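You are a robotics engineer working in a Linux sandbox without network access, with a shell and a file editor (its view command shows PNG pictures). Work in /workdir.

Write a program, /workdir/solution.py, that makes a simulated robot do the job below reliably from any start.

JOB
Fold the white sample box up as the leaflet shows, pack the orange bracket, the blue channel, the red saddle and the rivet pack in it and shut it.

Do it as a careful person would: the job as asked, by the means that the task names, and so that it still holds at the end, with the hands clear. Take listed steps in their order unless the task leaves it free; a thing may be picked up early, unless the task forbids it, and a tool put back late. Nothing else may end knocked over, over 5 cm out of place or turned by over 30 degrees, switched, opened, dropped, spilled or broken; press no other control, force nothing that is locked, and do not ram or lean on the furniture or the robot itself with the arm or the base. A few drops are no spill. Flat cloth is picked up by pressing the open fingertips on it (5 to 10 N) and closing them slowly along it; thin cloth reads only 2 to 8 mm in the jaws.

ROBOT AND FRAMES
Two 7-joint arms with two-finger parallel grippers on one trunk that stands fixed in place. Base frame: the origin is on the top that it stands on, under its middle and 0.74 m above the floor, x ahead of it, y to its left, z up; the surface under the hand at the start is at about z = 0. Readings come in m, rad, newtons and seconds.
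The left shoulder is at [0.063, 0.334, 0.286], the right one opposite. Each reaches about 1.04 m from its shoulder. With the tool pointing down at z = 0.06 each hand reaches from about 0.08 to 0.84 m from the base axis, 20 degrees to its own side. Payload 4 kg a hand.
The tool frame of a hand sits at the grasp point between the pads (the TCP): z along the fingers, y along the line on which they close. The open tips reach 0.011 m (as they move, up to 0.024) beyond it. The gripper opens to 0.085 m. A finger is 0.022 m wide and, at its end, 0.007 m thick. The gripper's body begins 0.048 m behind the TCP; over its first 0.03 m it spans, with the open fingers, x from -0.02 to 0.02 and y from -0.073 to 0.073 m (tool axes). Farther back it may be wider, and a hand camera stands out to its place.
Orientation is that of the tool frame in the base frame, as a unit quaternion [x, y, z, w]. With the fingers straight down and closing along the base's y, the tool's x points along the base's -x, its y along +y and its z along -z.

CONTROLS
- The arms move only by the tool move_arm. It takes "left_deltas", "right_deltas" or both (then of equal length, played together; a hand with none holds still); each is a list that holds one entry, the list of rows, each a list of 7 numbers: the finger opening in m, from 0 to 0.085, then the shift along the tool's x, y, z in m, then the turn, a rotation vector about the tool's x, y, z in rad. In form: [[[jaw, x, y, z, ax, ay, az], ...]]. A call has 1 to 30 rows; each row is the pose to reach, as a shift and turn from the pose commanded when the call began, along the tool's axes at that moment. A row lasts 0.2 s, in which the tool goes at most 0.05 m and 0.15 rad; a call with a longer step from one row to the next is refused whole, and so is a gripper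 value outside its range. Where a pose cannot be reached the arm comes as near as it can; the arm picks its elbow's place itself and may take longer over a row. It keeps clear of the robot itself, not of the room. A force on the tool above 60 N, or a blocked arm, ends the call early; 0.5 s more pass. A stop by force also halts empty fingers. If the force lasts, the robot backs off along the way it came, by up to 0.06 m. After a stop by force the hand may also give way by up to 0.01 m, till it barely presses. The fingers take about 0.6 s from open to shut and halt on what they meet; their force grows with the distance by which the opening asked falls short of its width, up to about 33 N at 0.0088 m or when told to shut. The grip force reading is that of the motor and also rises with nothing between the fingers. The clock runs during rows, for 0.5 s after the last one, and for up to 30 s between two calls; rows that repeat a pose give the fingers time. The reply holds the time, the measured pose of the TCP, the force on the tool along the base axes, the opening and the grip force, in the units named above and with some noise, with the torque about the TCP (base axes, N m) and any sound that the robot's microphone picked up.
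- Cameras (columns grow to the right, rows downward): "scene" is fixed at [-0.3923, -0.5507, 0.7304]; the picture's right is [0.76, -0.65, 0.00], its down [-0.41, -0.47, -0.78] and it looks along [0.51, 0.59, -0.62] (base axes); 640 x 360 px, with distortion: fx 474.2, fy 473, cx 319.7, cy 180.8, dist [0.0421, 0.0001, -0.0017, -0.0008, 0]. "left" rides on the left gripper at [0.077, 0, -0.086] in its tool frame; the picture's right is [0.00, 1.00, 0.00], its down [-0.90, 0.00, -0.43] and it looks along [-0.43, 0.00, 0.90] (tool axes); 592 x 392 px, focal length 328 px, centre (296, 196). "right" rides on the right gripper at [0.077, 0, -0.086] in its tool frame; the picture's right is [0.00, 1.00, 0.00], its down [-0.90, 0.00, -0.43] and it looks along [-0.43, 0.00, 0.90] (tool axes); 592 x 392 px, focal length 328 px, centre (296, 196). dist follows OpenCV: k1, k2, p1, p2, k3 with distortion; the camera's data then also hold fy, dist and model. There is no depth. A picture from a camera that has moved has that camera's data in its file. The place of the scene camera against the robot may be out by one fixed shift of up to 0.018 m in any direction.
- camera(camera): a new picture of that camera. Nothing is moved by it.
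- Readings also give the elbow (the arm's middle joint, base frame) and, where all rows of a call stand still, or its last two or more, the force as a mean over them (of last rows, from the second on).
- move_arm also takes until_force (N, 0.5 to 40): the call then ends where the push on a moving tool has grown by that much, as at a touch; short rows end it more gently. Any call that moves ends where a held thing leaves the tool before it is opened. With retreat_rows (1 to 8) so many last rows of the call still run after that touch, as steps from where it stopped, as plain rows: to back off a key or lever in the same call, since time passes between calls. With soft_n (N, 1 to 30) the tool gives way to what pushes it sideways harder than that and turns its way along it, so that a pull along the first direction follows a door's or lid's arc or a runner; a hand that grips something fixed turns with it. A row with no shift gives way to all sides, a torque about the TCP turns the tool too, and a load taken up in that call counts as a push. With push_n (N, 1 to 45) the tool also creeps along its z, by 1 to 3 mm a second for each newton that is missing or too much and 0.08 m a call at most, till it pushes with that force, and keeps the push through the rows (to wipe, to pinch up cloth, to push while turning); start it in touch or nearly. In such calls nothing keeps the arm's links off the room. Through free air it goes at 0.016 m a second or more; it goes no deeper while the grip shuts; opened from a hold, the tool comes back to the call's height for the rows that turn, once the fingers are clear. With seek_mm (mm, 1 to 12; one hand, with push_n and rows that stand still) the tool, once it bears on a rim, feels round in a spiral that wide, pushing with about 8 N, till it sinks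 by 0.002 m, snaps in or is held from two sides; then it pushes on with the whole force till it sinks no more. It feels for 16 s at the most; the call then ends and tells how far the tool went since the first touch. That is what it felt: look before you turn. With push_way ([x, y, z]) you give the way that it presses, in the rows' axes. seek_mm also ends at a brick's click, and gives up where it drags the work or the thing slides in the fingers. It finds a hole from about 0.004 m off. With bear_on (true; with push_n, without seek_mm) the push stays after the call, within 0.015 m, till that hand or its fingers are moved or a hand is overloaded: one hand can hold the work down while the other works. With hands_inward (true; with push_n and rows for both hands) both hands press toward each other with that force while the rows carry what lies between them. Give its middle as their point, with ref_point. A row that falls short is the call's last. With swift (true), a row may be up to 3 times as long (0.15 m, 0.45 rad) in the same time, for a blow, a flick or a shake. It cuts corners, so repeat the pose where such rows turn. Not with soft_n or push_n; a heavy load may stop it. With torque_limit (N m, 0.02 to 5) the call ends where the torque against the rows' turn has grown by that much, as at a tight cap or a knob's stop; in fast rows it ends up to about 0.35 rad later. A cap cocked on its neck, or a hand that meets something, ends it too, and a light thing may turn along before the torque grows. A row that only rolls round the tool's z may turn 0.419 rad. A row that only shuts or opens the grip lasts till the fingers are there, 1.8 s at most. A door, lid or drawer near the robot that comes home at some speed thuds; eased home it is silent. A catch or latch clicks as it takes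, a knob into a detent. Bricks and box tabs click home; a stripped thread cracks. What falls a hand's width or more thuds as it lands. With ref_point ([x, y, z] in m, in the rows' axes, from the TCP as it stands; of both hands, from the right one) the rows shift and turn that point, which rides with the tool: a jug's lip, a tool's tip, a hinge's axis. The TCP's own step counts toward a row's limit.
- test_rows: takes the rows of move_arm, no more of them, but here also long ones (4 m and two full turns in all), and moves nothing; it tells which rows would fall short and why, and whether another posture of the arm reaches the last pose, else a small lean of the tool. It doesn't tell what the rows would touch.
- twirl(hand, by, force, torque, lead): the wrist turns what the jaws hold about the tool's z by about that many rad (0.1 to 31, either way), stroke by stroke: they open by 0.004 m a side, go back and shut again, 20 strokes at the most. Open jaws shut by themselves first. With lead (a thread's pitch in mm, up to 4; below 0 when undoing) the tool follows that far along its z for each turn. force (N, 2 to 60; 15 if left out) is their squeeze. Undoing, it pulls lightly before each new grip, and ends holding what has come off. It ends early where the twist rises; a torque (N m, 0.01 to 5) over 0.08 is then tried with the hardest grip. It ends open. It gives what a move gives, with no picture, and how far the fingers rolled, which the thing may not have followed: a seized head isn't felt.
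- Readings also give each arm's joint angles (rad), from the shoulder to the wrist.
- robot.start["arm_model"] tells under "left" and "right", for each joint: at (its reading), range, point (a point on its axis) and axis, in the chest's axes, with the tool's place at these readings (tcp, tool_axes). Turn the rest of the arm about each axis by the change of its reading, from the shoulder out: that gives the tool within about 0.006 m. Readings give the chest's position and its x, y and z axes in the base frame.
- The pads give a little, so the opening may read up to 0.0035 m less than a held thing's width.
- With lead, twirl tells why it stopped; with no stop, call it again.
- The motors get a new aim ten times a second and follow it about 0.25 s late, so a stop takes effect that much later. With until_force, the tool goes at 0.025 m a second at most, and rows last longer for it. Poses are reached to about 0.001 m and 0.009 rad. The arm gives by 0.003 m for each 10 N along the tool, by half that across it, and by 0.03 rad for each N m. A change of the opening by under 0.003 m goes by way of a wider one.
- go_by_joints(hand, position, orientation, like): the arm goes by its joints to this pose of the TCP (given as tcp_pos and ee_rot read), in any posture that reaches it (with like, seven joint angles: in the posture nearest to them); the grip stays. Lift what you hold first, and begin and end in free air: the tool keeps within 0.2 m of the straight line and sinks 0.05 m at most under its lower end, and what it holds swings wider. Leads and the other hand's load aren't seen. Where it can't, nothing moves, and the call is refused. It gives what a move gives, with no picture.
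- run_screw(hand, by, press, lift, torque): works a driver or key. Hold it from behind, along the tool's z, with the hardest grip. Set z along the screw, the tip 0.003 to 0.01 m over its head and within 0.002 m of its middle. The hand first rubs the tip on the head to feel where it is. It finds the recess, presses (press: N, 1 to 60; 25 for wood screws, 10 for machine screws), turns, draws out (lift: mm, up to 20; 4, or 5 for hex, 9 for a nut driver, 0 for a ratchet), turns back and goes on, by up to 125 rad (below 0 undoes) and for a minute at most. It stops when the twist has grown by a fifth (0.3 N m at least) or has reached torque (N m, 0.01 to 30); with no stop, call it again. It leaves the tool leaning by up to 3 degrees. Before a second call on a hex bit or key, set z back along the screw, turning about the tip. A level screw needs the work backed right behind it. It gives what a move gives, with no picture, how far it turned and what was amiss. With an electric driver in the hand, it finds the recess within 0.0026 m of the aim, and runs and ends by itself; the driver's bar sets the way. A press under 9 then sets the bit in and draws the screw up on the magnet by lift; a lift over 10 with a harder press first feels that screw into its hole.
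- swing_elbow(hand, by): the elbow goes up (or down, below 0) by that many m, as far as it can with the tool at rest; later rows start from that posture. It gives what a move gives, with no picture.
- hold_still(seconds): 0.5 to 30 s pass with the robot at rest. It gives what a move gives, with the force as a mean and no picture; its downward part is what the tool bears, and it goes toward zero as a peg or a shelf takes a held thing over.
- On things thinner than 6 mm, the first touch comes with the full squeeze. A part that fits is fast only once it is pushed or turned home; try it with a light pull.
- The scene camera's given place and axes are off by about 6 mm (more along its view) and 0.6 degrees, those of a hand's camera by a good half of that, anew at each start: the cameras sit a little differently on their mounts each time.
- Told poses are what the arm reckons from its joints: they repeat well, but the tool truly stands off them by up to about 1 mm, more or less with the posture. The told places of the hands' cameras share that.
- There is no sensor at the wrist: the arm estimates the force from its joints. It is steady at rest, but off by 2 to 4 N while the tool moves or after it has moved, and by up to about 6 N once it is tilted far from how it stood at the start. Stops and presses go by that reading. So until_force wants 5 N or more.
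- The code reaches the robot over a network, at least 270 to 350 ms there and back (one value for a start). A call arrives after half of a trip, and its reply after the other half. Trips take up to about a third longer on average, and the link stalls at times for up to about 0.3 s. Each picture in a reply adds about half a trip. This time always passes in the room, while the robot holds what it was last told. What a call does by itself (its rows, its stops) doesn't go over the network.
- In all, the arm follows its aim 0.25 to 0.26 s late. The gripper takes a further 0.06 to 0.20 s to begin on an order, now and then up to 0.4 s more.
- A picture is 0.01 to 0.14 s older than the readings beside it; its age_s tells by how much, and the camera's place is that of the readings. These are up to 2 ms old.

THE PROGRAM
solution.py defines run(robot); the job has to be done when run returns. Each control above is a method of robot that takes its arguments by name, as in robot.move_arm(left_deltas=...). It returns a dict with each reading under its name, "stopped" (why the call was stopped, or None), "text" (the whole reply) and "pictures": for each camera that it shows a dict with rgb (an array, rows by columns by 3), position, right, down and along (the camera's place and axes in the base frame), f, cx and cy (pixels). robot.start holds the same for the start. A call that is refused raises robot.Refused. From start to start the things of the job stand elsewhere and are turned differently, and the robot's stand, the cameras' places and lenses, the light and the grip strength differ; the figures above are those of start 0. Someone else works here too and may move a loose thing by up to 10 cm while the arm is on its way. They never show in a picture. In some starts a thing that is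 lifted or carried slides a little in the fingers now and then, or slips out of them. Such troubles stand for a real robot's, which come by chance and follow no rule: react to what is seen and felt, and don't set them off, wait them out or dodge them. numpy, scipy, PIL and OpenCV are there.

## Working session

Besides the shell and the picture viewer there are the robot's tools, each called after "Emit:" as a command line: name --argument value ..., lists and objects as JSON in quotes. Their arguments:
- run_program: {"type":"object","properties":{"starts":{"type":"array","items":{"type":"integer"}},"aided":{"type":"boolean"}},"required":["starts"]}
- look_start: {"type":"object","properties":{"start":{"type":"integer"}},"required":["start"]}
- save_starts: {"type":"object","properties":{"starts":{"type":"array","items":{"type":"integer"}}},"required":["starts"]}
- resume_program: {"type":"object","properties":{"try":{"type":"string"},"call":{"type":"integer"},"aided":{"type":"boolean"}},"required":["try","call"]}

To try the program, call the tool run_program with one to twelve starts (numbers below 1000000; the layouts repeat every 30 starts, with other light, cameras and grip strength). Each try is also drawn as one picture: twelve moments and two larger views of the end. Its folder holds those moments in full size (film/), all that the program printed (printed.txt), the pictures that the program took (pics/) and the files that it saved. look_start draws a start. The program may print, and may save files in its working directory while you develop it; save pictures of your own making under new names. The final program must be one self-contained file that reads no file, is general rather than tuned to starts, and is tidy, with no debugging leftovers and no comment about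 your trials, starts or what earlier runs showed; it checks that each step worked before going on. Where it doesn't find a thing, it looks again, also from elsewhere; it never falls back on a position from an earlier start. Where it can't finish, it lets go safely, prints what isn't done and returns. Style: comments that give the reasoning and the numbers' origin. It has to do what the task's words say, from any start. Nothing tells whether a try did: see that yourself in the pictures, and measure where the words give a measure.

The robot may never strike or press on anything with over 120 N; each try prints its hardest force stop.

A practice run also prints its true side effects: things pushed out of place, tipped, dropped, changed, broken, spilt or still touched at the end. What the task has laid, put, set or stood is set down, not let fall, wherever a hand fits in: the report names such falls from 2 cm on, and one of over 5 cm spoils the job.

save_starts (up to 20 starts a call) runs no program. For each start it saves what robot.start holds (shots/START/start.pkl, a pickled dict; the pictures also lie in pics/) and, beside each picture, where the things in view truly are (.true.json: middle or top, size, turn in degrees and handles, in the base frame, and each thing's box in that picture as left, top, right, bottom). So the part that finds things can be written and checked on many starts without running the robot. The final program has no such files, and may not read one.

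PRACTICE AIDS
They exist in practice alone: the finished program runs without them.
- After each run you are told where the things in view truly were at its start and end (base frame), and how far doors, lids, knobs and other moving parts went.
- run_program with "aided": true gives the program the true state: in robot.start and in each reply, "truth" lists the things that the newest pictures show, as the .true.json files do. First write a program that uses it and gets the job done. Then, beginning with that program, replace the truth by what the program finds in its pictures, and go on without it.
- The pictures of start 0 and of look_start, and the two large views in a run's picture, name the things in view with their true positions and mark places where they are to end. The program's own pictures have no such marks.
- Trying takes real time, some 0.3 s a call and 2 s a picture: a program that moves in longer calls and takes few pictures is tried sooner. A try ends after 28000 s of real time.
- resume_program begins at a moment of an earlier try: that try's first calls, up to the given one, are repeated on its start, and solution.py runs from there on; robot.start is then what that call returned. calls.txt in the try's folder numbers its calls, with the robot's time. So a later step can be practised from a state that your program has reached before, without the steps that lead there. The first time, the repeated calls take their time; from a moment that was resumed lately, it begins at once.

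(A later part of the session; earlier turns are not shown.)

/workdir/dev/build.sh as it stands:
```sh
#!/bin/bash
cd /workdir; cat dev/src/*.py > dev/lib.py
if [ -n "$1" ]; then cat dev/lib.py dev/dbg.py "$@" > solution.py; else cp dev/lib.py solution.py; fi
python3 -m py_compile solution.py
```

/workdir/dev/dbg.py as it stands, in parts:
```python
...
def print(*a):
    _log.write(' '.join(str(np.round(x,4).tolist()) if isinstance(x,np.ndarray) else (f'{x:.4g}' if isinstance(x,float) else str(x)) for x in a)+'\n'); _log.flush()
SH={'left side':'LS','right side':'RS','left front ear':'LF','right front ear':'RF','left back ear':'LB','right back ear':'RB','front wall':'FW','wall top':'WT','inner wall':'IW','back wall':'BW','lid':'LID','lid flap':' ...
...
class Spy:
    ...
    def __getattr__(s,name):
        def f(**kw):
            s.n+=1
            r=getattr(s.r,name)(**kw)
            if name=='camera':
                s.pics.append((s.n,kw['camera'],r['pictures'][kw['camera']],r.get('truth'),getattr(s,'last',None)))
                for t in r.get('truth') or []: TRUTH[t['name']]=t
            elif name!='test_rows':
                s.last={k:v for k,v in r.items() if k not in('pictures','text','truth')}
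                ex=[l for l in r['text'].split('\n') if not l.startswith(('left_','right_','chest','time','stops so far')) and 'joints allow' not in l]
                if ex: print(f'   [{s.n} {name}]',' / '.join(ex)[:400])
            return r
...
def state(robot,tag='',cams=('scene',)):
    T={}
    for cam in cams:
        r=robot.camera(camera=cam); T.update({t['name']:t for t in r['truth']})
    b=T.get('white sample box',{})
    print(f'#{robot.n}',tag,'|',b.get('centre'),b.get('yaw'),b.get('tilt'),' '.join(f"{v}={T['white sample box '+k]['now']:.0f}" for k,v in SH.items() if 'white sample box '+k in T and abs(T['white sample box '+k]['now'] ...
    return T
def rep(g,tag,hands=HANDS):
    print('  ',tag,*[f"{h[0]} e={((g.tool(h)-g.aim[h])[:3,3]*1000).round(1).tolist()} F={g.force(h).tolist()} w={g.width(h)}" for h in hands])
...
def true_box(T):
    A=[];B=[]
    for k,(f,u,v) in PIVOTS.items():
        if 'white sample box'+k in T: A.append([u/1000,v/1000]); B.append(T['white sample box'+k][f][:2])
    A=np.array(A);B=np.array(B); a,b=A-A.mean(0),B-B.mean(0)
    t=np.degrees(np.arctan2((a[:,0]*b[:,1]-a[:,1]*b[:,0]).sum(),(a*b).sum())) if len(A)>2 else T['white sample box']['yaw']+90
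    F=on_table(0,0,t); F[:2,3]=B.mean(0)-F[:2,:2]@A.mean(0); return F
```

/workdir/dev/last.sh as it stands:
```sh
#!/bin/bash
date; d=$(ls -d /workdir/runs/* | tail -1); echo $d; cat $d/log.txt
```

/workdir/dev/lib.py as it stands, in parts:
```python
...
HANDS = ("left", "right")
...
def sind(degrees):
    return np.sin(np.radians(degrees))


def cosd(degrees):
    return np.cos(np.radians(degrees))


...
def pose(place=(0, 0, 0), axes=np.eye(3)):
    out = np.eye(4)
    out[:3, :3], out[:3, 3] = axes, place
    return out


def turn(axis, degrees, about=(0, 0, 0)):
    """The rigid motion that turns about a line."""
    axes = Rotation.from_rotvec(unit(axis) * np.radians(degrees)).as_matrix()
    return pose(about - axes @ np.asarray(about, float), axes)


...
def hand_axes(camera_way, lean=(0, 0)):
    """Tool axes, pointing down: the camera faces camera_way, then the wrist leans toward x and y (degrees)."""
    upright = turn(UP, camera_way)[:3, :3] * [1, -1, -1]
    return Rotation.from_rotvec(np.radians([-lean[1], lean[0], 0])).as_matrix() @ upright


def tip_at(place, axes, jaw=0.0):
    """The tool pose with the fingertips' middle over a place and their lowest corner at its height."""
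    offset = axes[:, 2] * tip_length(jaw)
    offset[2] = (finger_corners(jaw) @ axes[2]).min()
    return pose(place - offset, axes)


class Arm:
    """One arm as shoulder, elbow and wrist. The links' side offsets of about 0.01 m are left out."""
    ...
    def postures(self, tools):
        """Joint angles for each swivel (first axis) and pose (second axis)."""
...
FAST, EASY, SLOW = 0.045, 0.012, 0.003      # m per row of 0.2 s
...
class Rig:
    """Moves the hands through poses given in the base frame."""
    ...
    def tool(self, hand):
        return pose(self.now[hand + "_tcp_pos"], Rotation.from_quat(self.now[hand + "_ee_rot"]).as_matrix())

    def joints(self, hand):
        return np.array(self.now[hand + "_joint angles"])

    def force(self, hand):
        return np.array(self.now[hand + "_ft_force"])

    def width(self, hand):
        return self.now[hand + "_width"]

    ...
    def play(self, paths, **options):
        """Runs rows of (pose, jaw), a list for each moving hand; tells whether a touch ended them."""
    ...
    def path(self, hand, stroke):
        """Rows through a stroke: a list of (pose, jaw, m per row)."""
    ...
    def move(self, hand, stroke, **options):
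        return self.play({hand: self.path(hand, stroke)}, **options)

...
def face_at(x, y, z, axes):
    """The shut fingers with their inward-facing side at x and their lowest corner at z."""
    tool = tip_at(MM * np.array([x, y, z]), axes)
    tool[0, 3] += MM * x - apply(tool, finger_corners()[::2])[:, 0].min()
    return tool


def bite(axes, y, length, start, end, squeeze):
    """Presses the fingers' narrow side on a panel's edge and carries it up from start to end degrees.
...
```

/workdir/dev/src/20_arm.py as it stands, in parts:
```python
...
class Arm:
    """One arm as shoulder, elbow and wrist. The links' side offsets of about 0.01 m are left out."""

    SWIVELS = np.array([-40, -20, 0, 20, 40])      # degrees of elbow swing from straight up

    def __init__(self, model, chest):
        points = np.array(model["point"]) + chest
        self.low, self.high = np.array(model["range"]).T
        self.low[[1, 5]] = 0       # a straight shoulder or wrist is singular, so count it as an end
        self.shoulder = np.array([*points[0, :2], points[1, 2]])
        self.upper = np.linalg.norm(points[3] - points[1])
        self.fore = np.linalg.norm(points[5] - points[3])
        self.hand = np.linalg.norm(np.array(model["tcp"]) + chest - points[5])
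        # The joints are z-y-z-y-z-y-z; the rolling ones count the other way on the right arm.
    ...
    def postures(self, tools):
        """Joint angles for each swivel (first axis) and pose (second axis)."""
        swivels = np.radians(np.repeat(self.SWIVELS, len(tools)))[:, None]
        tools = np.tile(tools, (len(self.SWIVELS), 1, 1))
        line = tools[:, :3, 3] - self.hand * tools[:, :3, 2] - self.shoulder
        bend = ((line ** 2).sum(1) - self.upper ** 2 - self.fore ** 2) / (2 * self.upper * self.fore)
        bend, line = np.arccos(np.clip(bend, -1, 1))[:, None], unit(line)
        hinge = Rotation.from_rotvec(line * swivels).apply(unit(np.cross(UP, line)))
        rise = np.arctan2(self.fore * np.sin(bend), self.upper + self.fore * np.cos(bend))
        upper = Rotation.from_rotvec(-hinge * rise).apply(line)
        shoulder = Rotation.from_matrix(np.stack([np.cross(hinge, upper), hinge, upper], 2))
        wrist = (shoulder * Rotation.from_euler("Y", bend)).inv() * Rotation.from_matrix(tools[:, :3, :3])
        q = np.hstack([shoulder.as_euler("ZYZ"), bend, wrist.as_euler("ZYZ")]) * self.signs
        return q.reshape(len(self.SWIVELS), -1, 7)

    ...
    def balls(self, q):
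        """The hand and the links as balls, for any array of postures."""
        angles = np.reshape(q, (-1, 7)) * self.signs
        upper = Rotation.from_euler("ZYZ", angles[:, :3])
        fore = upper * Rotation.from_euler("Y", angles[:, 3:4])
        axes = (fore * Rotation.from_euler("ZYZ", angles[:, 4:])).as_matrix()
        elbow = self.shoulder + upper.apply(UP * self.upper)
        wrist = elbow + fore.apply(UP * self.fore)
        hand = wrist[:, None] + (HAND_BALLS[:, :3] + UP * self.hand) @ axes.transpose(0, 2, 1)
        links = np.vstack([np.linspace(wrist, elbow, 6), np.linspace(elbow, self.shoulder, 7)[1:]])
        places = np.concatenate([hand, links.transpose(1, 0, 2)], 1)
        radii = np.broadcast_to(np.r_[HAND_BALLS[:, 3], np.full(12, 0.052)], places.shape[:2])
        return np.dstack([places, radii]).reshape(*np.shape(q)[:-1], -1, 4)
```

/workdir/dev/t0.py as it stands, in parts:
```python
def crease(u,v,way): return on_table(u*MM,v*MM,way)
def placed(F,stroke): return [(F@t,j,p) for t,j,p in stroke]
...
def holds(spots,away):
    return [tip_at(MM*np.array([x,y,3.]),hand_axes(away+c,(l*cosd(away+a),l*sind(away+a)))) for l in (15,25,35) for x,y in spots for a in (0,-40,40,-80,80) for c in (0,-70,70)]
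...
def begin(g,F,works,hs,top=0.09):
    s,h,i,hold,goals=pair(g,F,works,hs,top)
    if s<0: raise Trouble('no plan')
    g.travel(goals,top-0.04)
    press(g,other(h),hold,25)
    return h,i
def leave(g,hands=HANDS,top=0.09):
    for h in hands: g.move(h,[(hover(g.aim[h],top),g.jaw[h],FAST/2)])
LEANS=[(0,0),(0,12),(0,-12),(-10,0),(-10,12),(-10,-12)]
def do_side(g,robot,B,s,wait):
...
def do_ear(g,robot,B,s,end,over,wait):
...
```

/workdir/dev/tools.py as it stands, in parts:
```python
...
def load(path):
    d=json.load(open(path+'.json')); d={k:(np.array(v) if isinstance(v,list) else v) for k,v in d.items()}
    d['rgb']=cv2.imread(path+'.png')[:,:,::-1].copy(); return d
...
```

```bash
/workdir/dev/last.sh
```

```text
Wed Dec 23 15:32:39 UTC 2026
/workdir/runs/017_start3
[0.627, 0.45, -0.335, 1.417, 0.148, 1.299, 2.169] [-0.161, 0.29, 0.539, 1.634, -0.154, 1.26, -2.414]
left ease 1 like [0.79, 0.28, 0.0, 2.25, 0.0, 0.62, -2.36] got [0.01, 1.45, -2.03, 2.22, 1.19, 1.84, -0.75] dt 9.3
   rows left model [0.79, 0.41, -0.0, 2.31, 0.0, 0.42, -2.36] got [-0.03, 1.43, -1.81, 2.28, 1.31, 1.66, -0.71] [0.475, 0.3569, 0.351] dt 1.3
   rows left model [0.79, 0.28, 0.0, 2.25, 0.0, 0.62, -2.36] got [-0.04, 1.33, -1.92, 2.22, 1.17, 1.69, -0.67] [0.466, 0.3622, 0.391] dt 1.3
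   rows left model [0.79, 0.28, 0.0, 2.25, -0.0, 0.62, 2.36] got [-0.12, 1.07, -1.69, 2.22, 1.1, 1.37, -2.08] [0.422, 0.3869, 0.494] dt 3.2
   rows left model [0.79, 0.28, 0.0, 2.25, -0.0, 0.62, 1.31] got [-0.14, 0.77, -1.42, 2.22, 0.94, 1.03, -2.89] [0.344, 0.3811, 0.5922] dt 2.5
   rows left model [0.78, 0.2, 0.0, 2.57, -1.4, 0.31, -2.58] got [-0.21, 0.73, -1.5, 2.53, 1.45, 0.55, -2.41] [0.328, 0.398, 0.6031] dt 3
   rows left model [0.79, 0.28, 0.0, 2.25, 0.0, 0.62, -2.36] got [-0.11, 1.13, -1.74, 2.22, 1.12, 1.44, -0.55] [0.435, 0.386, 0.4689] dt 3.3
   rows left model [0.89, 0.29, 1.22, 2.0, -0.32, 1.06, -2.67] got [-1.04, 0.96, -1.87, 1.98, 0.91, 1.57, -1.03] [0.2209, 0.6321, 0.53] dt 3.4
right ease 1 like [0.79, 0.28, 0.0, 2.25, -0.0, 0.62, -2.36] got [0.02, 1.45, -2.02, 2.22, 1.19, 1.84, -0.75] dt 7.5
   rows right model [0.79, 0.41, -0.0, 2.31, -0.0, 0.42, -2.36] got [-0.03, 1.43, -1.81, 2.28, 1.31, 1.65, -0.71] [0.4749, -0.3559, 0.3521] dt 1.8
   rows right model [0.79, 0.28, 0.0, 2.25, 0.0, 0.62, 2.36] got [-0.12, 1.12, -1.73, 2.22, 1.12, 1.42, -2.11] [0.431, -0.3861, 0.4771] dt 3.4
right ease 1 like [0.79, 0.28, 0.0, 2.25, 0.0, 0.62, 2.36] got [-1.42, -0.82, -1.57, 2.22, -0.93, 1.14, 0.36] dt 8.2
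right ease 1 like [0.79, 0.28, 0.0, 2.25, -0.0, 0.62, 1.31] got [-0.12, 1.1, -1.72, 2.22, -2.03, -1.4, -0.0] dt 8.3
right ease 1 like [1.27, 0.75, 1.12, 2.15, -1.18, 1.38, -2.59] got [-0.07, 0.63, -0.82, 2.13, -0.21, 0.57, -0.47] dt 6.7
right ease 1 like [0.79, 0.28, 0.0, 2.25, -0.0, 0.62, -2.36] got [0.02, 1.45, -2.03, 2.22, 1.18, 1.85, -0.75] dt 5.1
   rows right model [0.89, 0.29, 1.22, 2.0, -0.32, 1.06, -2.67] got [-0.98, 1.09, -1.98, 1.98, 0.97, 1.71, -1.15] [0.2561, -0.6449, 0.4841] dt 3.4
right ease 0.9626 like [0.89, 0.29, 1.22, 2.0, -0.32, 1.06, -2.67] got [-0.61, 0.18, -0.59, 1.99, 0.11, 1.01, -0.03] dt 4.6
left ease 0.9625 like [0.89, 0.29, 1.22, 2.0, -0.32, 1.06, -2.67] got [-0.59, 0.18, -0.56, 1.99, 0.11, 1.01, -0.03] dt 4.5
```

```bash
cd /workdir; cat > /tmp/a.py <<'E'
import sys; sys.path.insert(0,'dev')
from lib import *
import pickle
np.set_printoptions(precision=3,suppress=True,linewidth=200)
s=pickle.load(open('shots/0/start.pkl','rb'))
def fk(m,q,chest):
    T=pose(np.array(m['tcp']),np.array(m['tool_axes']).T); M=np.eye(4)
    for p,a,d in zip(m['point'],m['axis'],np.array(q)-m['at']): M=M@turn(a,np.degrees(d),np.array(p))
    return pose(chest)@M@T
for h in HANDS:
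    a=Arm(s['arm_model'][h],np.array(s['chest position']))
    T=tip_at(np.array([.27,.1,.1]),hand_axes(30,(10,20)))
    q=a.postures(np.array([T]))[:,0]
    for k in (0,2):
        print(q[k]); print(np.linalg.inv(T)@fk(s['arm_model'][h],q[k],s['chest position']))
E
python3 /tmp/a.py
```

```text
[-0.479  0.66  -1.286  2.293  0.471  0.58   1.525]
[[-1.     0.     0.    -0.012]
 [-0.    -1.    -0.    -0.007]
 [ 0.    -0.     1.    -0.006]
 [ 0.     0.     0.     1.   ]]
[ 0.412  0.321 -0.     2.293 -0.667  0.661  2.766]
[[-1.     0.     0.    -0.001]
 [-0.    -1.    -0.     0.001]
 [ 0.    -0.     1.     0.   ]
 [ 0.     0.     0.     1.   ]]
[ 1.475  1.011  0.837  1.156 -0.563  1.618  2.963]
[[-1.     0.    -0.     0.007]
 [-0.    -1.     0.    -0.004]
 [-0.     0.     1.     0.005]
 [ 0.     0.     0.     1.   ]]
[ 1.114  0.879 -0.     1.156 -0.003  1.497  2.552]
[[-1.    -0.    -0.    -0.001]
 [ 0.    -1.     0.    -0.001]
 [-0.     0.     1.     0.   ]
 [ 0.     0.     0.     1.   ]]
```

```bash
cd /workdir; python3 - <<'E'
s=open('dev/src/20_arm.py').read()
s=s.replace("* Rotation.from_matrix(tools[:, :3, :3])","* Rotation.from_matrix(tools[:, :3, :3] * self.MOUNT)")
s=s.replace("""angles[:, 4:])).as_matrix()""","""angles[:, 4:])).as_matrix() * self.MOUNT""")
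s=s.replace("""from straight up
""","""from straight up
    MOUNT = np.array([-1, -1, 1])                  # the hand sits on the last joint by half a turn
""")
open('dev/src/20_arm.py','w').write(s)
s=open('dev/dbg.py').read()
s=s.replace("""                if ex: print""","""                if name=='go_by_joints':
                    d=np.abs(np.array(kw['like'])-r[kw['hand']+'_joint angles']).max()
                    if d>0.3: print('   POSTURE',kw['hand'],np.round(kw['like'],2),r[kw['hand']+'_joint angles'])
                if ex: print""")
open('dev/dbg.py','w').write(s)
E
cat > dev/t.py <<'E'
def test(robot):
    g=Rig(robot); B=true_box(state(robot))
    g.play({h:[(g.aim[h],0)]*3 for h in HANDS})
    B=do_side(g,robot,B,-1,4)
    B=do_side(g,robot,B,1,8)
    for s,end,over,wait in ((1,1,150,3),(1,-1,145,8),(-1,1,145,3),(-1,-1,150,8)):
        B=do_ear(g,robot,B,s,end,over,wait)
        print(g.joints('left'),g.joints('right'))
    print(g.now['time'])
E
dev/build.sh dev/t0.py dev/t.py; python3 /tmp/a.py | head -6
```

```text
[-0.479  0.66  -1.286  2.293  0.471  0.58  -1.616]
[[ 1.    -0.     0.    -0.012]
 [ 0.     1.    -0.    -0.007]
 [-0.     0.     1.    -0.006]
 [ 0.     0.     0.     1.   ]]
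[ 0.412  0.321 -0.     2.293 -0.667  0.661 -0.375]
```

Emit:
run_program --starts '[3]' --aided true

```text
start 3: the program ran to its end; ended at 286 s after 90 calls; force stops 0; side effects: none; picture: runs/018_start3/film.png
truly, at the start (base frame, m): white sample box middle [0.256, -0.02, 0.002], turned 83.0 degrees; orange bracket middle [0.185, -0.377, 0.014], turned -85.0 degrees; white sample box inside top [0.254, -0.02, 0.003], turned 83.0 degrees; blue channel middle [0.055, -0.24, 0.012], turned -4.0 degrees; red saddle middle [0.157, 0.201, 0.012], turned -139.0 degrees; rivet pack middle [0.337, -0.237, 0.012], turned 158.0 degrees; white sample box inner wall middle [0.379, -0.036, 0.002], turned to 0.0 degrees (shut 90.0, open 0.0); white sample box wall top middle [0.357, -0.033, 0.002], turned to -0.0 degrees (shut 90.0, open 0.0); white sample box front wall middle [0.334, -0.03, 0.002], turned to -0.0 degrees (shut 90.0, open 0.0); white sample box right front ear middle [0.35, 0.085, 0.002], turned to 0.0 degrees (shut 90.0, open 0.0); white sample box left front ear middle [0.32, -0.145, 0.002], turned to 0.0 degrees (shut 90.0, open 0.0); white sample box right side middle [0.271, 0.095, 0.002], turned to 0.0 degrees (shut 90.0, open 0.0); white sample box left side middle [0.241, -0.135, 0.002], turned to 0.0 degrees (shut 90.0, open 0.0); white sample box back wall middle [0.178, -0.01, 0.002], turned to -0.0 degrees (shut 90.0, open 0.0); white sample box right back ear middle [0.193, 0.105, 0.002], turned to 0.0 degrees (shut 90.0, open 0.0); white sample box left back ear middle [0.163, -0.125, 0.002], turned to 0.0 degrees (shut 90.0, open 0.0)
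truly, at the end (base frame, m): white sample box middle [0.256, -0.02, 0.002], turned 82.0 degrees; orange bracket middle [0.185, -0.377, 0.014], turned -85.0 degrees; white sample box inside top [0.255, -0.02, 0.003], turned 82.0 degrees; blue channel middle [0.055, -0.24, 0.012], turned -4.0 degrees; red saddle middle [0.157, 0.201, 0.012], turned -139.0 degrees; rivet pack middle [0.337, -0.237, 0.012], turned 158.0 degrees; white sample box right front ear middle [0.325, 0.051, 0.028], turned to 83.9 degrees (shut 90.0, open 0.0); white sample box left back ear middle [0.187, -0.093, 0.027], turned to 80.9 degrees (shut 90.0, open 0.0); white sample box left side middle [0.243, -0.122, 0.02], turned to 72.8 degrees (shut 90.0, open 0.0); white sample box left front ear middle [0.304, -0.107, 0.027], turned to 83.0 degrees (shut 90.0, open 0.0); white sample box right side middle [0.27, 0.082, 0.02], turned to 71.2 degrees (shut 90.0, open 0.0); white sample box front wall middle [0.334, -0.031, 0.002], turned to 0.0 degrees (shut 90.0, open 0.0); white sample box wall top middle [0.357, -0.034, 0.002], turned to -0.0 degrees (shut 90.0, open 0.0); white sample box back wall middle [0.178, -0.01, 0.002], turned to 0.1 degrees (shut 90.0, open 0.0); white sample box inner wall middle [0.379, -0.037, 0.002], turned to -0.0 degrees (shut 90.0, open 0.0); white sample box right back ear middle [0.208, 0.069, 0.027], turned to 79.3 degrees (shut 90.0, open 0.0)
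truly, parts that move: white sample box inner wall turns from 90 (shut) to 0 (open) degrees: 0 at the start, 0 to 0 on the way, -0 at the end; white sample box wall top turns from 90 (shut) to 0 (open) degrees: -0 at the start, -0 to -0 on the way, -0 at the end; white sample box front wall turns from 90 (shut) to 0 (open) degrees: -0 at the start, -0 to -0 on the way, 0 at the end; white sample box right front ear turns from 90 (shut) to 0 (open) degrees: 0 at the start, 0 to 143.6 on the way, 83.9 at the end; white sample box left front ear turns from 90 (shut) to 0 (open) degrees: 0 at the start, 0 to 143.3 on the way, 83 at the end; white sample box right side turns from 90 (shut) to 0 (open) degrees: 0 at the start, 0 to 130.3 on the way, 71.2 at the end; white sample box left side turns from 90 (shut) to 0 (open) degrees: 0 at the start, 0 to 128.9 on the way, 72.8 at the end; white sample box back wall turns from 90 (shut) to 0 (open) degrees: -0 at the start, -0 to 0.2 on the way, 0.1 at the end
```

```bash
/workdir/dev/last.sh
```

```text
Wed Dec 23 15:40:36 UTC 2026
/workdir/runs/018_start3
#1  | [0.256, -0.02, 0.002] 83 0 
pair (np.float64(1.0), 'left', np.int64(0)) [-0.308, 0.4839, -0.8192]
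   press 0.006 10 [1.1, -0.7, 9.0]
   press 0.0105 22.5 [1.0, -3.2, 21.5]
   bite l e=[0.6, 5.6, -1.6] F=[2.1, 11.4, 0.3] w=0.0 r e=[0.1, -0.6, 7.5] F=[1.2, -3.2, 22.5] w=0.0
   bite l e=[0.5, 2.6, -1.0] F=[2.0, 4.6, -0.2] w=0.0 r e=[-0.0, -0.7, 7.5] F=[1.9, -3.6, 22.3] w=0.0
   over l e=[-0.0, 0.2, 0.4] F=[-0.4, 3.2, 2.4] w=0.0
#13 over | [0.256, -0.02, 0.002] 83 0 RS=130
#17 side done | [0.256, -0.021, 0.002] 83 0 RS=76
pair (np.float64(0.9678470631027182), 'right', np.int64(2)) [-0.0545, -0.4191, -0.9063]
   press 0.006 12.9 [-1.0, 2.0, 12.7]
   press 0.00963 23.1 [-1.7, 4.2, 22.9]
   bite l e=[-0.3, 0.2, 8.5] F=[-1.9, 4.7, 23.4] w=0.0 r e=[-1.3, -5.1, -1.1] F=[1.7, -12.5, -2.0] w=0.0
   bite l e=[-0.2, 0.2, 8.5] F=[-1.9, 4.9, 23.1] w=0.0 r e=[-0.7, -1.5, -0.9] F=[1.4, -6.2, -2.4] w=0.0
   over r e=[-0.3, -0.4, 0.9] F=[0.8, -2.7, 2.4] w=0.0
#28 over | [0.256, -0.02, 0.001] 82 0 LS=129 RS=76
#32 side done | [0.256, -0.02, 0.002] 82 0 LS=76 RS=75
pair (np.float64(1.0), 'right', np.int64(0)) [-0.0339, -0.2566, -0.9659]
   press 0.006 14.4 [-0.7, 2.0, 14.3]
   press 0.00918 23.4 [-1.4, 3.5, 23.3]
   ear r e=[0.1, 0.3, -0.0] F=[2.9, -0.1, 0.4] w=0.0
#42 ear over 150 3 | [0.256, -0.02, 0.002] 82 0 LS=74 RS=75 LF=143
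#46 ear done | [0.256, -0.02, 0.002] 82 0 LS=72 RS=75 LF=83
[1.398, 0.396, 0.77, 2.26, -0.904, 0.648, -1.375] [1.279, 0.466, 0.819, 2.117, -0.496, 0.761, -1.847]
pair (np.float64(1.0), 'right', np.int64(24)) [-0.1909, -0.1748, -0.9659]
   press 0.006 10.2 [-1.4, 0.9, 9.8]
   press 0.01044 19.4 [-2.0, 2.5, 19.0]
   press 0.01212 24.3 [-2.8, 2.8, 23.9]
   ear r e=[0.3, -0.2, 0.5] F=[-1.0, 1.1, 1.5] w=0.0
#57 ear over 145 8 | [0.256, -0.02, 0.002] 82 0 LS=74 RS=75 LF=83 LB=137
#61 ear done | [0.256, -0.02, 0.002] 82 0 LS=73 RS=75 LB=81
[0.74, 0.454, 0.035, 2.007, -0.407, 0.752, -1.843] [1.904, 0.45, 0.88, 2.201, -0.344, 0.876, -2.494]
pair (np.float64(0.9981536865234375), 'left', np.int64(18)) [-0.1394, 0.2181, -0.9659]
   press 0.006 12.9 [-0.1, 0.1, 12.4]
   press 0.00963 24.4 [-0.5, -1.4, 23.9]
   ear l e=[-0.7, 0.1, 0.5] F=[-1.1, 0.0, 0.0] w=0.0
#71 ear over 145 3 | [0.256, -0.02, 0.002] 82 0 LS=73 RS=73 LF=83 LB=81 RB=137
#75 ear done | [0.256, -0.021, 0.002] 82 0 LS=73 RS=72 LF=83 LB=81 RB=79
[0.353, 0.483, -0.805, 2.164, 0.243, 0.764, 1.965] [1.288, 0.394, 0.782, 2.265, -0.815, 0.777, -1.599]
pair (np.float64(1.0), 'left', np.int64(0)) [0.2586, 0.0117, -0.9659]
   press 0.006 11.9 [-0.4, -0.7, 11.4]
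   press 0.00993 20.4 [-0.1, -1.1, 19.9]
   press 0.01131 26.8 [-0.3, -1.3, 26.3]
   ear l e=[0.3, -0.3, 0.4] F=[-0.3, -0.1, 0.2] w=0.0
#86 ear over 150 8 | [0.256, -0.02, 0.001] 82 0 LS=73 RS=72 LF=83 RF=142 LB=81 RB=79
#90 ear done | [0.256, -0.02, 0.002] 82 0 LS=73 RS=71 LF=83 RF=84 LB=81 RB=79
[0.796, 0.476, 0.049, 1.916, -0.035, 0.75, -2.164] [0.522, 0.435, -0.86, 2.288, 0.956, 0.73, 2.475]
285.7
```

View /workdir/runs/018_start3/film.png

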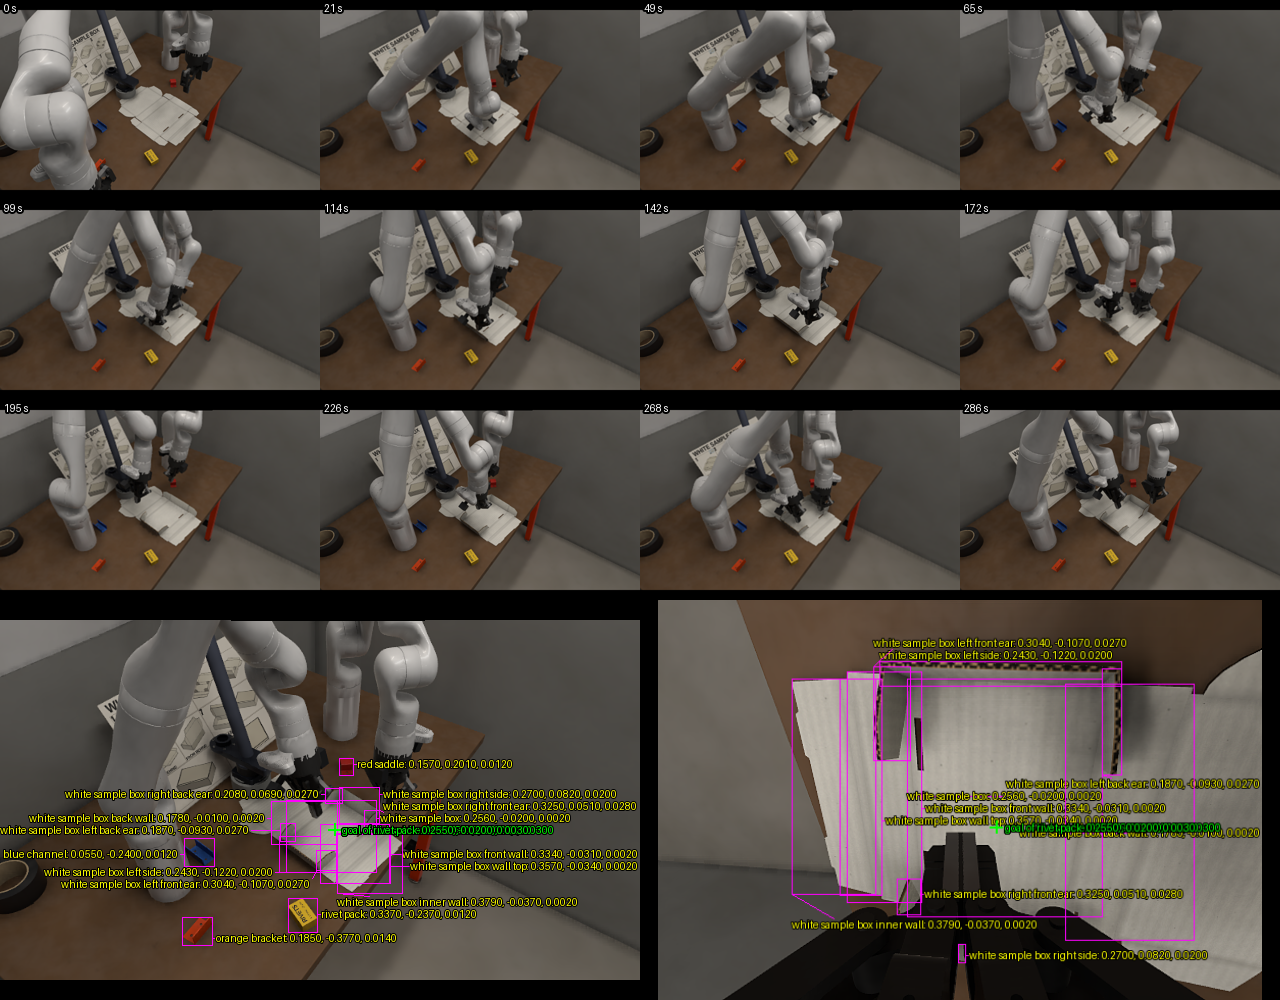

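```bash
cd /workdir; cat > dev/t.py <<'E'
def test(robot):
    g=Rig(robot); B=true_box(state(robot))
    F=B@crease(-59,0,180); G=crease(42.5,0,0)
    opts=[hand_axes(c,l) for l in LEANS for c in (0,180)]
    work=lambda a:placed(G,bite(a,0,41,0,24,6.5))+[(face_at(0,0,35,a),0,SLOW)]
    h,i=begin(g,F,[work(a) for a in opts],holds([(-80,0)],180)); a=opts[i]; cams=['scene']
    for st in (bite(a,0,41,0,24,6.5),bite(a,0,41,6,44,4.5)):
        g.move(h,placed(F@G,st[:4])); rep(g,'squeeze'); state(robot,'squeeze',cams)
        g.move(h,placed(F@G,st[4:])); rep(g,'bite'); state(robot,'bite',cams)
    st=bite(a,0,41,16,45,3); g.move(h,placed(F@G,st[:2])); state(robot,'rest',cams)
    g.move(h,placed(F@G,st[2:])); state(robot,'bite',cams)
    for x,z in ((62,25),(52,30),(42,32),(30,32),(20,32),(10,32),(2,32),(-2,32)):
        g.move(h,placed(F,[(face_at(x,0,z,a),0,SLOW)])); rep(g,'',[h]); state(robot,f'{x} {z}',cams)
    g.wait(3)
    g.move(h,placed(F,[(face_at(70,0,32,a),0,EASY)])); state(robot,'rest',cams); leave(g,[h])
E
dev/build.sh dev/t0.py dev/t.py
```

```text
(no output)
```

Emit:
resume_program --try "018_start3" --call 89 --aided true

```text
start 3: the program ran to its end; ended at 360 s after 40 calls; force stops 0; side effects: pk box is still touched; picture: runs/019_start3/film.png
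truly, at the start (base frame, m): white sample box middle [0.256, -0.02, 0.002], turned 83.0 degrees; orange bracket middle [0.185, -0.377, 0.014], turned -85.0 degrees; white sample box inside top [0.254, -0.02, 0.003], turned 83.0 degrees; blue channel middle [0.055, -0.24, 0.012], turned -4.0 degrees; red saddle middle [0.157, 0.201, 0.012], turned -139.0 degrees; rivet pack middle [0.337, -0.237, 0.012], turned 158.0 degrees; white sample box inner wall middle [0.379, -0.036, 0.002], turned to 0.0 degrees (shut 90.0, open 0.0); white sample box wall top middle [0.357, -0.033, 0.002], turned to -0.0 degrees (shut 90.0, open 0.0); white sample box front wall middle [0.334, -0.03, 0.002], turned to -0.0 degrees (shut 90.0, open 0.0); white sample box right front ear middle [0.35, 0.085, 0.002], turned to 0.0 degrees (shut 90.0, open 0.0); white sample box left front ear middle [0.32, -0.145, 0.002], turned to 0.0 degrees (shut 90.0, open 0.0); white sample box right side middle [0.271, 0.095, 0.002], turned to 0.0 degrees (shut 90.0, open 0.0); white sample box left side middle [0.241, -0.135, 0.002], turned to 0.0 degrees (shut 90.0, open 0.0); white sample box back wall middle [0.178, -0.01, 0.002], turned to -0.0 degrees (shut 90.0, open 0.0); white sample box right back ear middle [0.193, 0.105, 0.002], turned to 0.0 degrees (shut 90.0, open 0.0); white sample box left back ear middle [0.163, -0.125, 0.002], turned to 0.0 degrees (shut 90.0, open 0.0)
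truly, at the end (base frame, m): white sample box middle [0.255, -0.021, 0.001], turned 83.0 degrees; orange bracket middle [0.185, -0.377, 0.014], turned -85.0 degrees; white sample box inside top [0.253, -0.021, 0.003], turned 83.0 degrees; blue channel middle [0.055, -0.24, 0.012], turned -4.0 degrees; red saddle middle [0.157, 0.201, 0.012], turned -139.0 degrees; rivet pack middle [0.337, -0.237, 0.012], turned 158.0 degrees; white sample box back wall middle [0.177, -0.011, 0.001], turned to 0.2 degrees (shut 90.0, open 0.0); white sample box left back ear middle [0.186, -0.094, 0.026], turned to 80.9 degrees (shut 90.0, open 0.0); white sample box right back ear middle [0.206, 0.068, 0.027], turned to 79.3 degrees (shut 90.0, open 0.0); white sample box left side middle [0.242, -0.123, 0.02], turned to 72.8 degrees (shut 90.0, open 0.0); white sample box inner wall middle [0.366, -0.035, 0.024], turned to -1.4 degrees (shut 90.0, open 0.0); white sample box front wall middle [0.333, -0.031, 0.002], turned to -0.0 degrees (shut 90.0, open 0.0); white sample box left front ear middle [0.303, -0.107, 0.027], turned to 83.1 degrees (shut 90.0, open 0.0); white sample box right side middle [0.268, 0.081, 0.02], turned to 71.2 degrees (shut 90.0, open 0.0); white sample box wall top middle [0.354, -0.034, 0.005], turned to 60.2 degrees (shut 90.0, open 0.0); white sample box lid middle [0.104, -0.002, 0.002], turned to -0.1 degrees (shut 90.0, open 0.0)
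truly, parts that move: white sample box inner wall turns from 90 (shut) to 0 (open) degrees: 0 at the start, -1.4 to 14.5 on the way, -1.4 at the end; white sample box wall top turns from 90 (shut) to 0 (open) degrees: -0 at the start, -0 to 129.1 on the way, 60.2 at the end; white sample box front wall turns from 90 (shut) to 0 (open) degrees: -0 at the start, -0.2 to 11.8 on the way, -0 at the end; white sample box right front ear turns from 90 (shut) to 0 (open) degrees: 0 at the start, 0 to 143.6 on the way, 83.9 at the end; white sample box left front ear turns from 90 (shut) to 0 (open) degrees: 0 at the start, 0 to 143.3 on the way, 83.1 at the end; white sample box right side turns from 90 (shut) to 0 (open) degrees: 0 at the start, 0 to 130.3 on the way, 71.2 at the end; white sample box left side turns from 90 (shut) to 0 (open) degrees: 0 at the start, 0 to 128.9 on the way, 72.8 at the end; white sample box back wall turns from 90 (shut) to 0 (open) degrees: -0 at the start, -0 to 0.2 on the way, 0.2 at the end
```

```bash
/workdir/dev/last.sh
```

```text
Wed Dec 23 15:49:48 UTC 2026
/workdir/runs/019_start3
#1  | [0.256, -0.02, 0.002] 82 0 LS=73 RS=71 LF=83 RF=84 LB=81 RB=79
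pair (np.float64(1.0), 'right', np.int64(2)) [0.4833, 0.3089, -0.8192]
   press 0.006 9.3 [-1.2, 0.3, 8.5]
   press 0.01071 19.3 [-2.3, 1.8, 18.5]
   press 0.01242 24.6 [-2.8, 2.8, 23.8]
   squeeze l e=[-0.3, -0.2, 9.7] F=[-2.8, 2.3, 23.8] w=0.0 r e=[5.9, -0.4, 1.2] F=[11.3, 0.1, -0.1] w=0.0
#10 squeeze | [0.256, -0.021, 0.001] 82 0 LS=73 RS=71 LF=83 RF=84 LB=81 RB=79
   bite l e=[-0.5, -0.3, 9.7] F=[-3.2, 2.1, 23.9] w=0.0 r e=[6.0, -0.7, 1.2] F=[10.4, 0.1, 0.0] w=0.0
#12 bite | [0.256, -0.021, 0.001] 82 0 LS=73 RS=71 LF=83 RF=84 LB=81 RB=79 FW=8 WT=6 IW=5
   squeeze l e=[-0.6, -0.4, 9.7] F=[-3.1, 2.1, 23.6] w=0.0 r e=[3.7, -1.0, 0.8] F=[7.6, -0.8, -0.8] w=0.0
#14 squeeze | [0.256, -0.021, 0.001] 82 0 LS=73 RS=71 LF=83 RF=84 LB=81 RB=79 IW=1
   bite l e=[-0.6, -0.4, 9.7] F=[-3.2, 2.3, 23.7] w=0.0 r e=[6.3, -1.3, 2.1] F=[11.0, -1.4, 0.3] w=0.0
#16 bite | [0.256, -0.021, 0.001] 82 0 LS=73 RS=71 LF=83 RF=84 LB=81 RB=79 FW=11 WT=10 IW=9
#18 rest | [0.256, -0.021, 0.001] 82 0 LS=73 RS=71 LF=83 LB=81 RB=79
#20 bite | [0.256, -0.021, 0.001] 83 0 LS=73 RS=71 LF=83 RF=84 LB=81 RB=79 FW=8 WT=8 IW=8
    r e=[9.9, -1.0, 4.8] F=[15.2, -2.8, 3.0] w=0.0
#22 62 25 | [0.255, -0.021, 0.001] 83 0 LS=73 RS=71 LF=83 RF=84 LB=81 RB=79 FW=3 WT=26 IW=14
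    r e=[8.1, -0.4, 6.6] F=[11.5, -2.9, 9.3] w=0.0
#24 52 30 | [0.255, -0.021, 0.001] 83 0 LS=73 RS=71 LF=83 RF=84 LB=81 RB=79 WT=48 IW=14
    r e=[6.8, -0.1, 8.9] F=[8.8, -4.3, 8.5] w=0.0
#26 42 32 | [0.255, -0.021, 0.001] 83 0 LS=73 RS=71 LF=83 RF=84 LB=81 RB=79 FW=7 WT=69 IW=10
    r e=[3.2, -0.3, 1.7] F=[8.0, -1.8, 1.4] w=0.0
#28 30 32 | [0.255, -0.021, 0.001] 83 0 LS=73 RS=71 LF=83 RF=84 LB=81 RB=79 FW=8 WT=85 IW=10
    r e=[3.1, -0.2, 0.8] F=[6.8, -1.3, 0.0] w=0.0
#30 20 32 | [0.255, -0.021, 0.001] 83 0 LS=73 RS=71 LF=83 RF=84 LB=81 RB=79 FW=12 WT=103 IW=10
    r e=[2.0, 0.5, 0.7] F=[6.0, 0.3, 1.3] w=0.0
#32 10 32 | [0.255, -0.021, 0.001] 83 0 LS=73 RS=71 LF=84 RF=84 LB=81 RB=79 FW=10 WT=119 IW=9
    r e=[0.4, 0.5, 1.1] F=[3.1, 0.2, 1.7] w=0.0
#34 2 32 | [0.255, -0.021, 0.001] 83 0 LS=73 RS=71 LF=83 RF=84 LB=81 RB=79 FW=3 WT=127 IW=8
    r e=[0.1, 0.1, 0.1] F=[2.2, -0.9, 1.5] w=0.0
#36 -2 32 | [0.255, -0.021, 0.001] 83 0 LS=73 RS=71 LF=84 RF=84 LB=81 RB=79 FW=2 WT=129 IW=8
#39 rest | [0.255, -0.021, 0.001] 83 0 LS=73 RS=71 LF=83 RF=84 LB=81 RB=79 WT=60 IW=-1
```

```bash
cd /workdir; grep -h -E "(LS|RS)=(1[2-9][0-9]|[78][0-9])" runs/0{08,09,10,11,12}*/log.txt runs/0{08,09,10,11,12}*/printed.txt 2>/dev/null | cut -c1-170 | head -40
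```

```text
pushed | [0.255, -0.02, 0.002] 83.0 0 LS=0 RS=132 LB=0 BW=0
free | [0.255, -0.02, 0.002] 83.0 0 LS=0 RS=70 LB=0 BW=0
pushed | [0.255, -0.02, 0.002] 83.0 0 LS=0 RS=133 LB=0 BW=0
free | [0.255, -0.02, 0.002] 83.0 0 LS=0 RS=79 LB=0 BW=0
free 20s | [0.255, -0.02, 0.002] 83.0 0 LS=0 RS=79 LB=0 BW=0
pushed | [0.255, -0.02, 0.001] 83.0 0 LS=0 RS=143 RF=-18 LB=0 RB=-18 BW=0
free | [0.255, -0.02, 0.002] 83.0 0 LS=0 RS=83 RF=-7 LB=0 RB=-7 BW=0
pushed | [0.255, -0.02, 0.001] 83.0 0 LS=0 RS=152 RF=-46 LB=0 RB=-46 BW=0
free | [0.255, -0.02, 0.002] 83.0 0 LS=0 RS=88 RF=-33 LB=0 RB=-33 BW=0
free 20s | [0.255, -0.02, 0.002] 83.0 0 LS=0 RS=88 RF=-33 LB=0 RB=-33 BW=0
```

```bash
cd /workdir; cat >> dev/t0.py <<'E'
def brief(robot,g,tag,h,cams=('scene',)):
    T=state(robot,f"{tag} e={((g.tool(h)-g.aim[h])[:3,3]*1000).round(1).tolist()} F={g.force(h).tolist()} w={g.width(h)}",cams); return T
E
cat > dev/t.py <<'E'
def test(robot):
    for k in ('left back ear','right back ear'): SH.pop(k)
    g=Rig(robot); B=true_box(state(robot))
    F=B@crease(-59,0,180)
    opts=[hand_axes(c,l) for l in LEANS for c in (0,180)]
    work=lambda a:bite(a,0,83,0,24,6.5)+[(face_at(-20,0,60,a),0,SLOW)]
    h,i=begin(g,F,[work(a) for a in opts],holds([(-90,0)],180),top=0.11); a=opts[i]
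    for st in (bite(a,0,83,0,32,6.5),bite(a,0,83,5,55,4.5)):
        g.move(h,placed(F,st[:2])); brief(robot,g,'rest',h)
        g.move(h,placed(F,st[2:])); brief(robot,g,'bite',h)
    g.move(h,placed(F,[(face_at(90,0,15,a),0,EASY)])); brief(robot,g,'rest',h)
    for an in (20,40,60,90,100,110,120):
        x=83*cosd(an)-2 if an<70 else 72*cosd(an)
        g.move(h,placed(F,[(face_at(x,0,83*sind(an)-11,a),0,SLOW)])); brief(robot,g,f'{an}',h)
    g.move(h,placed(F,[(face_at(70,0,62,a),0,EASY)])); state(robot,'rest'); leave(g,[h],0.11)
E
dev/build.sh dev/t0.py dev/t.py
```

```text
(no output)
```

Emit:
resume_program --try "018_start3" --call 89 --aided true

```text
start 3: the program ran to its end; ended at 363 s after 36 calls; force stops 0; side effects: pk box is still touched; picture: runs/020_start3/film.png
truly, at the start (base frame, m): white sample box middle [0.256, -0.02, 0.002], turned 83.0 degrees; orange bracket middle [0.185, -0.377, 0.014], turned -85.0 degrees; white sample box inside top [0.254, -0.02, 0.003], turned 83.0 degrees; blue channel middle [0.055, -0.24, 0.012], turned -4.0 degrees; red saddle middle [0.157, 0.201, 0.012], turned -139.0 degrees; rivet pack middle [0.337, -0.237, 0.012], turned 158.0 degrees; white sample box inner wall middle [0.379, -0.036, 0.002], turned to 0.0 degrees (shut 90.0, open 0.0); white sample box wall top middle [0.357, -0.033, 0.002], turned to -0.0 degrees (shut 90.0, open 0.0); white sample box front wall middle [0.334, -0.03, 0.002], turned to -0.0 degrees (shut 90.0, open 0.0); white sample box right front ear middle [0.35, 0.085, 0.002], turned to 0.0 degrees (shut 90.0, open 0.0); white sample box left front ear middle [0.32, -0.145, 0.002], turned to 0.0 degrees (shut 90.0, open 0.0); white sample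 box right side middle [0.271, 0.095, 0.002], turned to 0.0 degrees (shut 90.0, open 0.0); white sample box left side middle [0.241, -0.135, 0.002], turned to 0.0 degrees (shut 90.0, open 0.0); white sample box back wall middle [0.178, -0.01, 0.002], turned to -0.0 degrees (shut 90.0, open 0.0); white sample box right back ear middle [0.193, 0.105, 0.002], turned to 0.0 degrees (shut 90.0, open 0.0); white sample box left back ear middle [0.163, -0.125, 0.002], turned to 0.0 degrees (shut 90.0, open 0.0)
truly, at the end (base frame, m): white sample box middle [0.256, -0.021, 0.001], turned 83.0 degrees; orange bracket middle [0.185, -0.377, 0.014], turned -85.0 degrees; white sample box inside top [0.254, -0.021, 0.003], turned 83.0 degrees; blue channel middle [0.055, -0.24, 0.012], turned -4.0 degrees; red saddle middle [0.157, 0.201, 0.012], turned -139.0 degrees; rivet pack middle [0.337, -0.237, 0.012], turned 158.0 degrees; white sample box back wall middle [0.178, -0.011, 0.001], turned to 0.2 degrees (shut 90.0, open 0.0); white sample box left back ear middle [0.186, -0.098, 0.029], turned to 80.9 degrees (shut 90.0, open 0.0); white sample box inner wall middle [0.345, -0.033, 0.059], turned to 1.5 degrees (shut 90.0, open 0.0); white sample box right back ear middle [0.208, 0.072, 0.029], turned to 79.3 degrees (shut 90.0, open 0.0); white sample box left side middle [0.242, -0.126, 0.019], turned to 62.8 degrees (shut 90.0, open 0.0); white sample box front wall middle [0.325, -0.03, 0.019], turned to 59.4 degrees (shut 90.0, open 0.0); white sample box lid middle [0.105, -0.001, 0.002], turned to -0.2 degrees (shut 90.0, open 0.0); white sample box wall top middle [0.336, -0.031, 0.038], turned to 5.2 degrees (shut 90.0, open 0.0); white sample box right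 side middle [0.27, 0.084, 0.019], turned to 62.8 degrees (shut 90.0, open 0.0); white sample box left front ear middle [0.302, -0.112, 0.03], turned to 86.3 degrees (shut 90.0, open 0.0)
truly, parts that move: white sample box inner wall turns from 90 (shut) to 0 (open) degrees: 0 at the start, 0 to 11.7 on the way, 1.5 at the end; white sample box wall top turns from 90 (shut) to 0 (open) degrees: -0 at the start, -0.1 to 17.6 on the way, 5.2 at the end; white sample box front wall turns from 90 (shut) to 0 (open) degrees: -0 at the start, -0 to 107.6 on the way, 59.4 at the end; white sample box right front ear turns from 90 (shut) to 0 (open) degrees: 0 at the start, 0 to 149.9 on the way, 86.8 at the end; white sample box left front ear turns from 90 (shut) to 0 (open) degrees: 0 at the start, 0 to 149 on the way, 86.3 at the end; white sample box right side turns from 90 (shut) to 0 (open) degrees: 0 at the start, 0 to 71.2 on the way, 62.8 at the end; white sample box left side turns from 90 (shut) to 0 (open) degrees: 0 at the start, 0 to 72.8 on the way, 62.8 at the end; white sample box back wall turns from 90 (shut) to 0 (open) degrees: -0 at the start, -0 to 0.2 on the way, 0.2 at the end
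```

```bash
/workdir/dev/last.sh
```

```text
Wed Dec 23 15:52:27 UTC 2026
/workdir/runs/020_start3
#1  | [0.256, -0.02, 0.002] 82 0 LS=73 RS=71 LF=83 RF=84
pair (np.float64(1.0), 'right', np.int64(2)) [0.4833, 0.3089, -0.8192]
   press 0.006 9 [-1.2, 0.6, 8.8]
   press 0.0108 19.5 [-2.2, 2.0, 19.3]
   press 0.01245 24.9 [-2.7, 2.7, 24.7]
#10 rest e=[0.1, -0.4, 0.1] F=[1.5, 0.3, 1.1] w=0.0 | [0.256, -0.02, 0.001] 82 0 LS=73 RS=71 LF=83
#12 bite e=[-0.0, 0.2, 0.1] F=[1.9, 0.2, -1.4] w=0.0 | [0.256, -0.021, 0.001] 82 0 LS=73 RS=71 RF=84
#14 rest e=[0.4, -0.3, -0.3] F=[0.5, 0.3, 1.1] w=0.0 | [0.256, -0.021, 0.001] 82 0 LS=73 RS=71 LF=83
#17 bite e=[3.5, -0.5, 2.4] F=[8.1, -1.9, 2.3] w=0.0 | [0.256, -0.021, 0.001] 83 0 LS=73 RS=71 RF=84 FW=41 WT=12 IW=10
#19 rest e=[0.1, 0.3, 0.0] F=[-0.7, -0.5, 0.8] w=0.0 | [0.256, -0.021, 0.001] 83 0 LS=73 RS=71 LF=83 FW=18 WT=1 IW=1
#21 20 e=[1.3, -0.4, 1.2] F=[4.5, -1.0, -0.1] w=0.0 | [0.256, -0.021, 0.001] 83 0 LS=73 RS=71 RF=84 FW=20 WT=1 IW=1
#23 40 e=[1.9, -0.5, 0.3] F=[6.5, -0.7, -0.3] w=0.0 | [0.256, -0.021, 0.001] 83 0 LS=73 RS=71 RF=84 FW=36 WT=6 IW=4
#25 60 e=[1.5, -0.3, 0.8] F=[3.2, -1.9, 0.4] w=0.0 | [0.256, -0.021, 0.001] 83 0 LS=73 LF=83 RF=84 FW=54 WT=8 IW=7
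#27 90 e=[-0.3, -0.4, -0.1] F=[3.9, -0.5, -2.2] w=0.0 | [0.256, -0.021, 0.001] 83 0 LS=73 LF=88 RF=88 FW=86 WT=6 IW=5
#29 100 e=[0.7, -0.6, 0.2] F=[4.9, -0.4, -0.4] w=0.0 | [0.256, -0.021, 0.001] 83 0 LS=73 RS=71 LF=108 RF=107 FW=96 WT=7 IW=5
#31 110 e=[1.2, -0.5, 0.6] F=[4.5, -1.6, 3.3] w=0.0 | [0.256, -0.021, 0.001] 83 0 LS=68 RS=69 LF=136 RF=138 FW=102 WT=11 IW=8
#33 120 e=[2.2, -0.5, 1.2] F=[6.6, -1.8, 3.0] w=0.0 | [0.256, -0.021, 0.001] 83 0 LS=65 RS=65 LF=149 RF=150 FW=108 WT=18 IW=12
#35 rest | [0.256, -0.021, 0.001] 83 0 LS=63 RS=63 LF=86 FW=59 WT=5 IW=2
```

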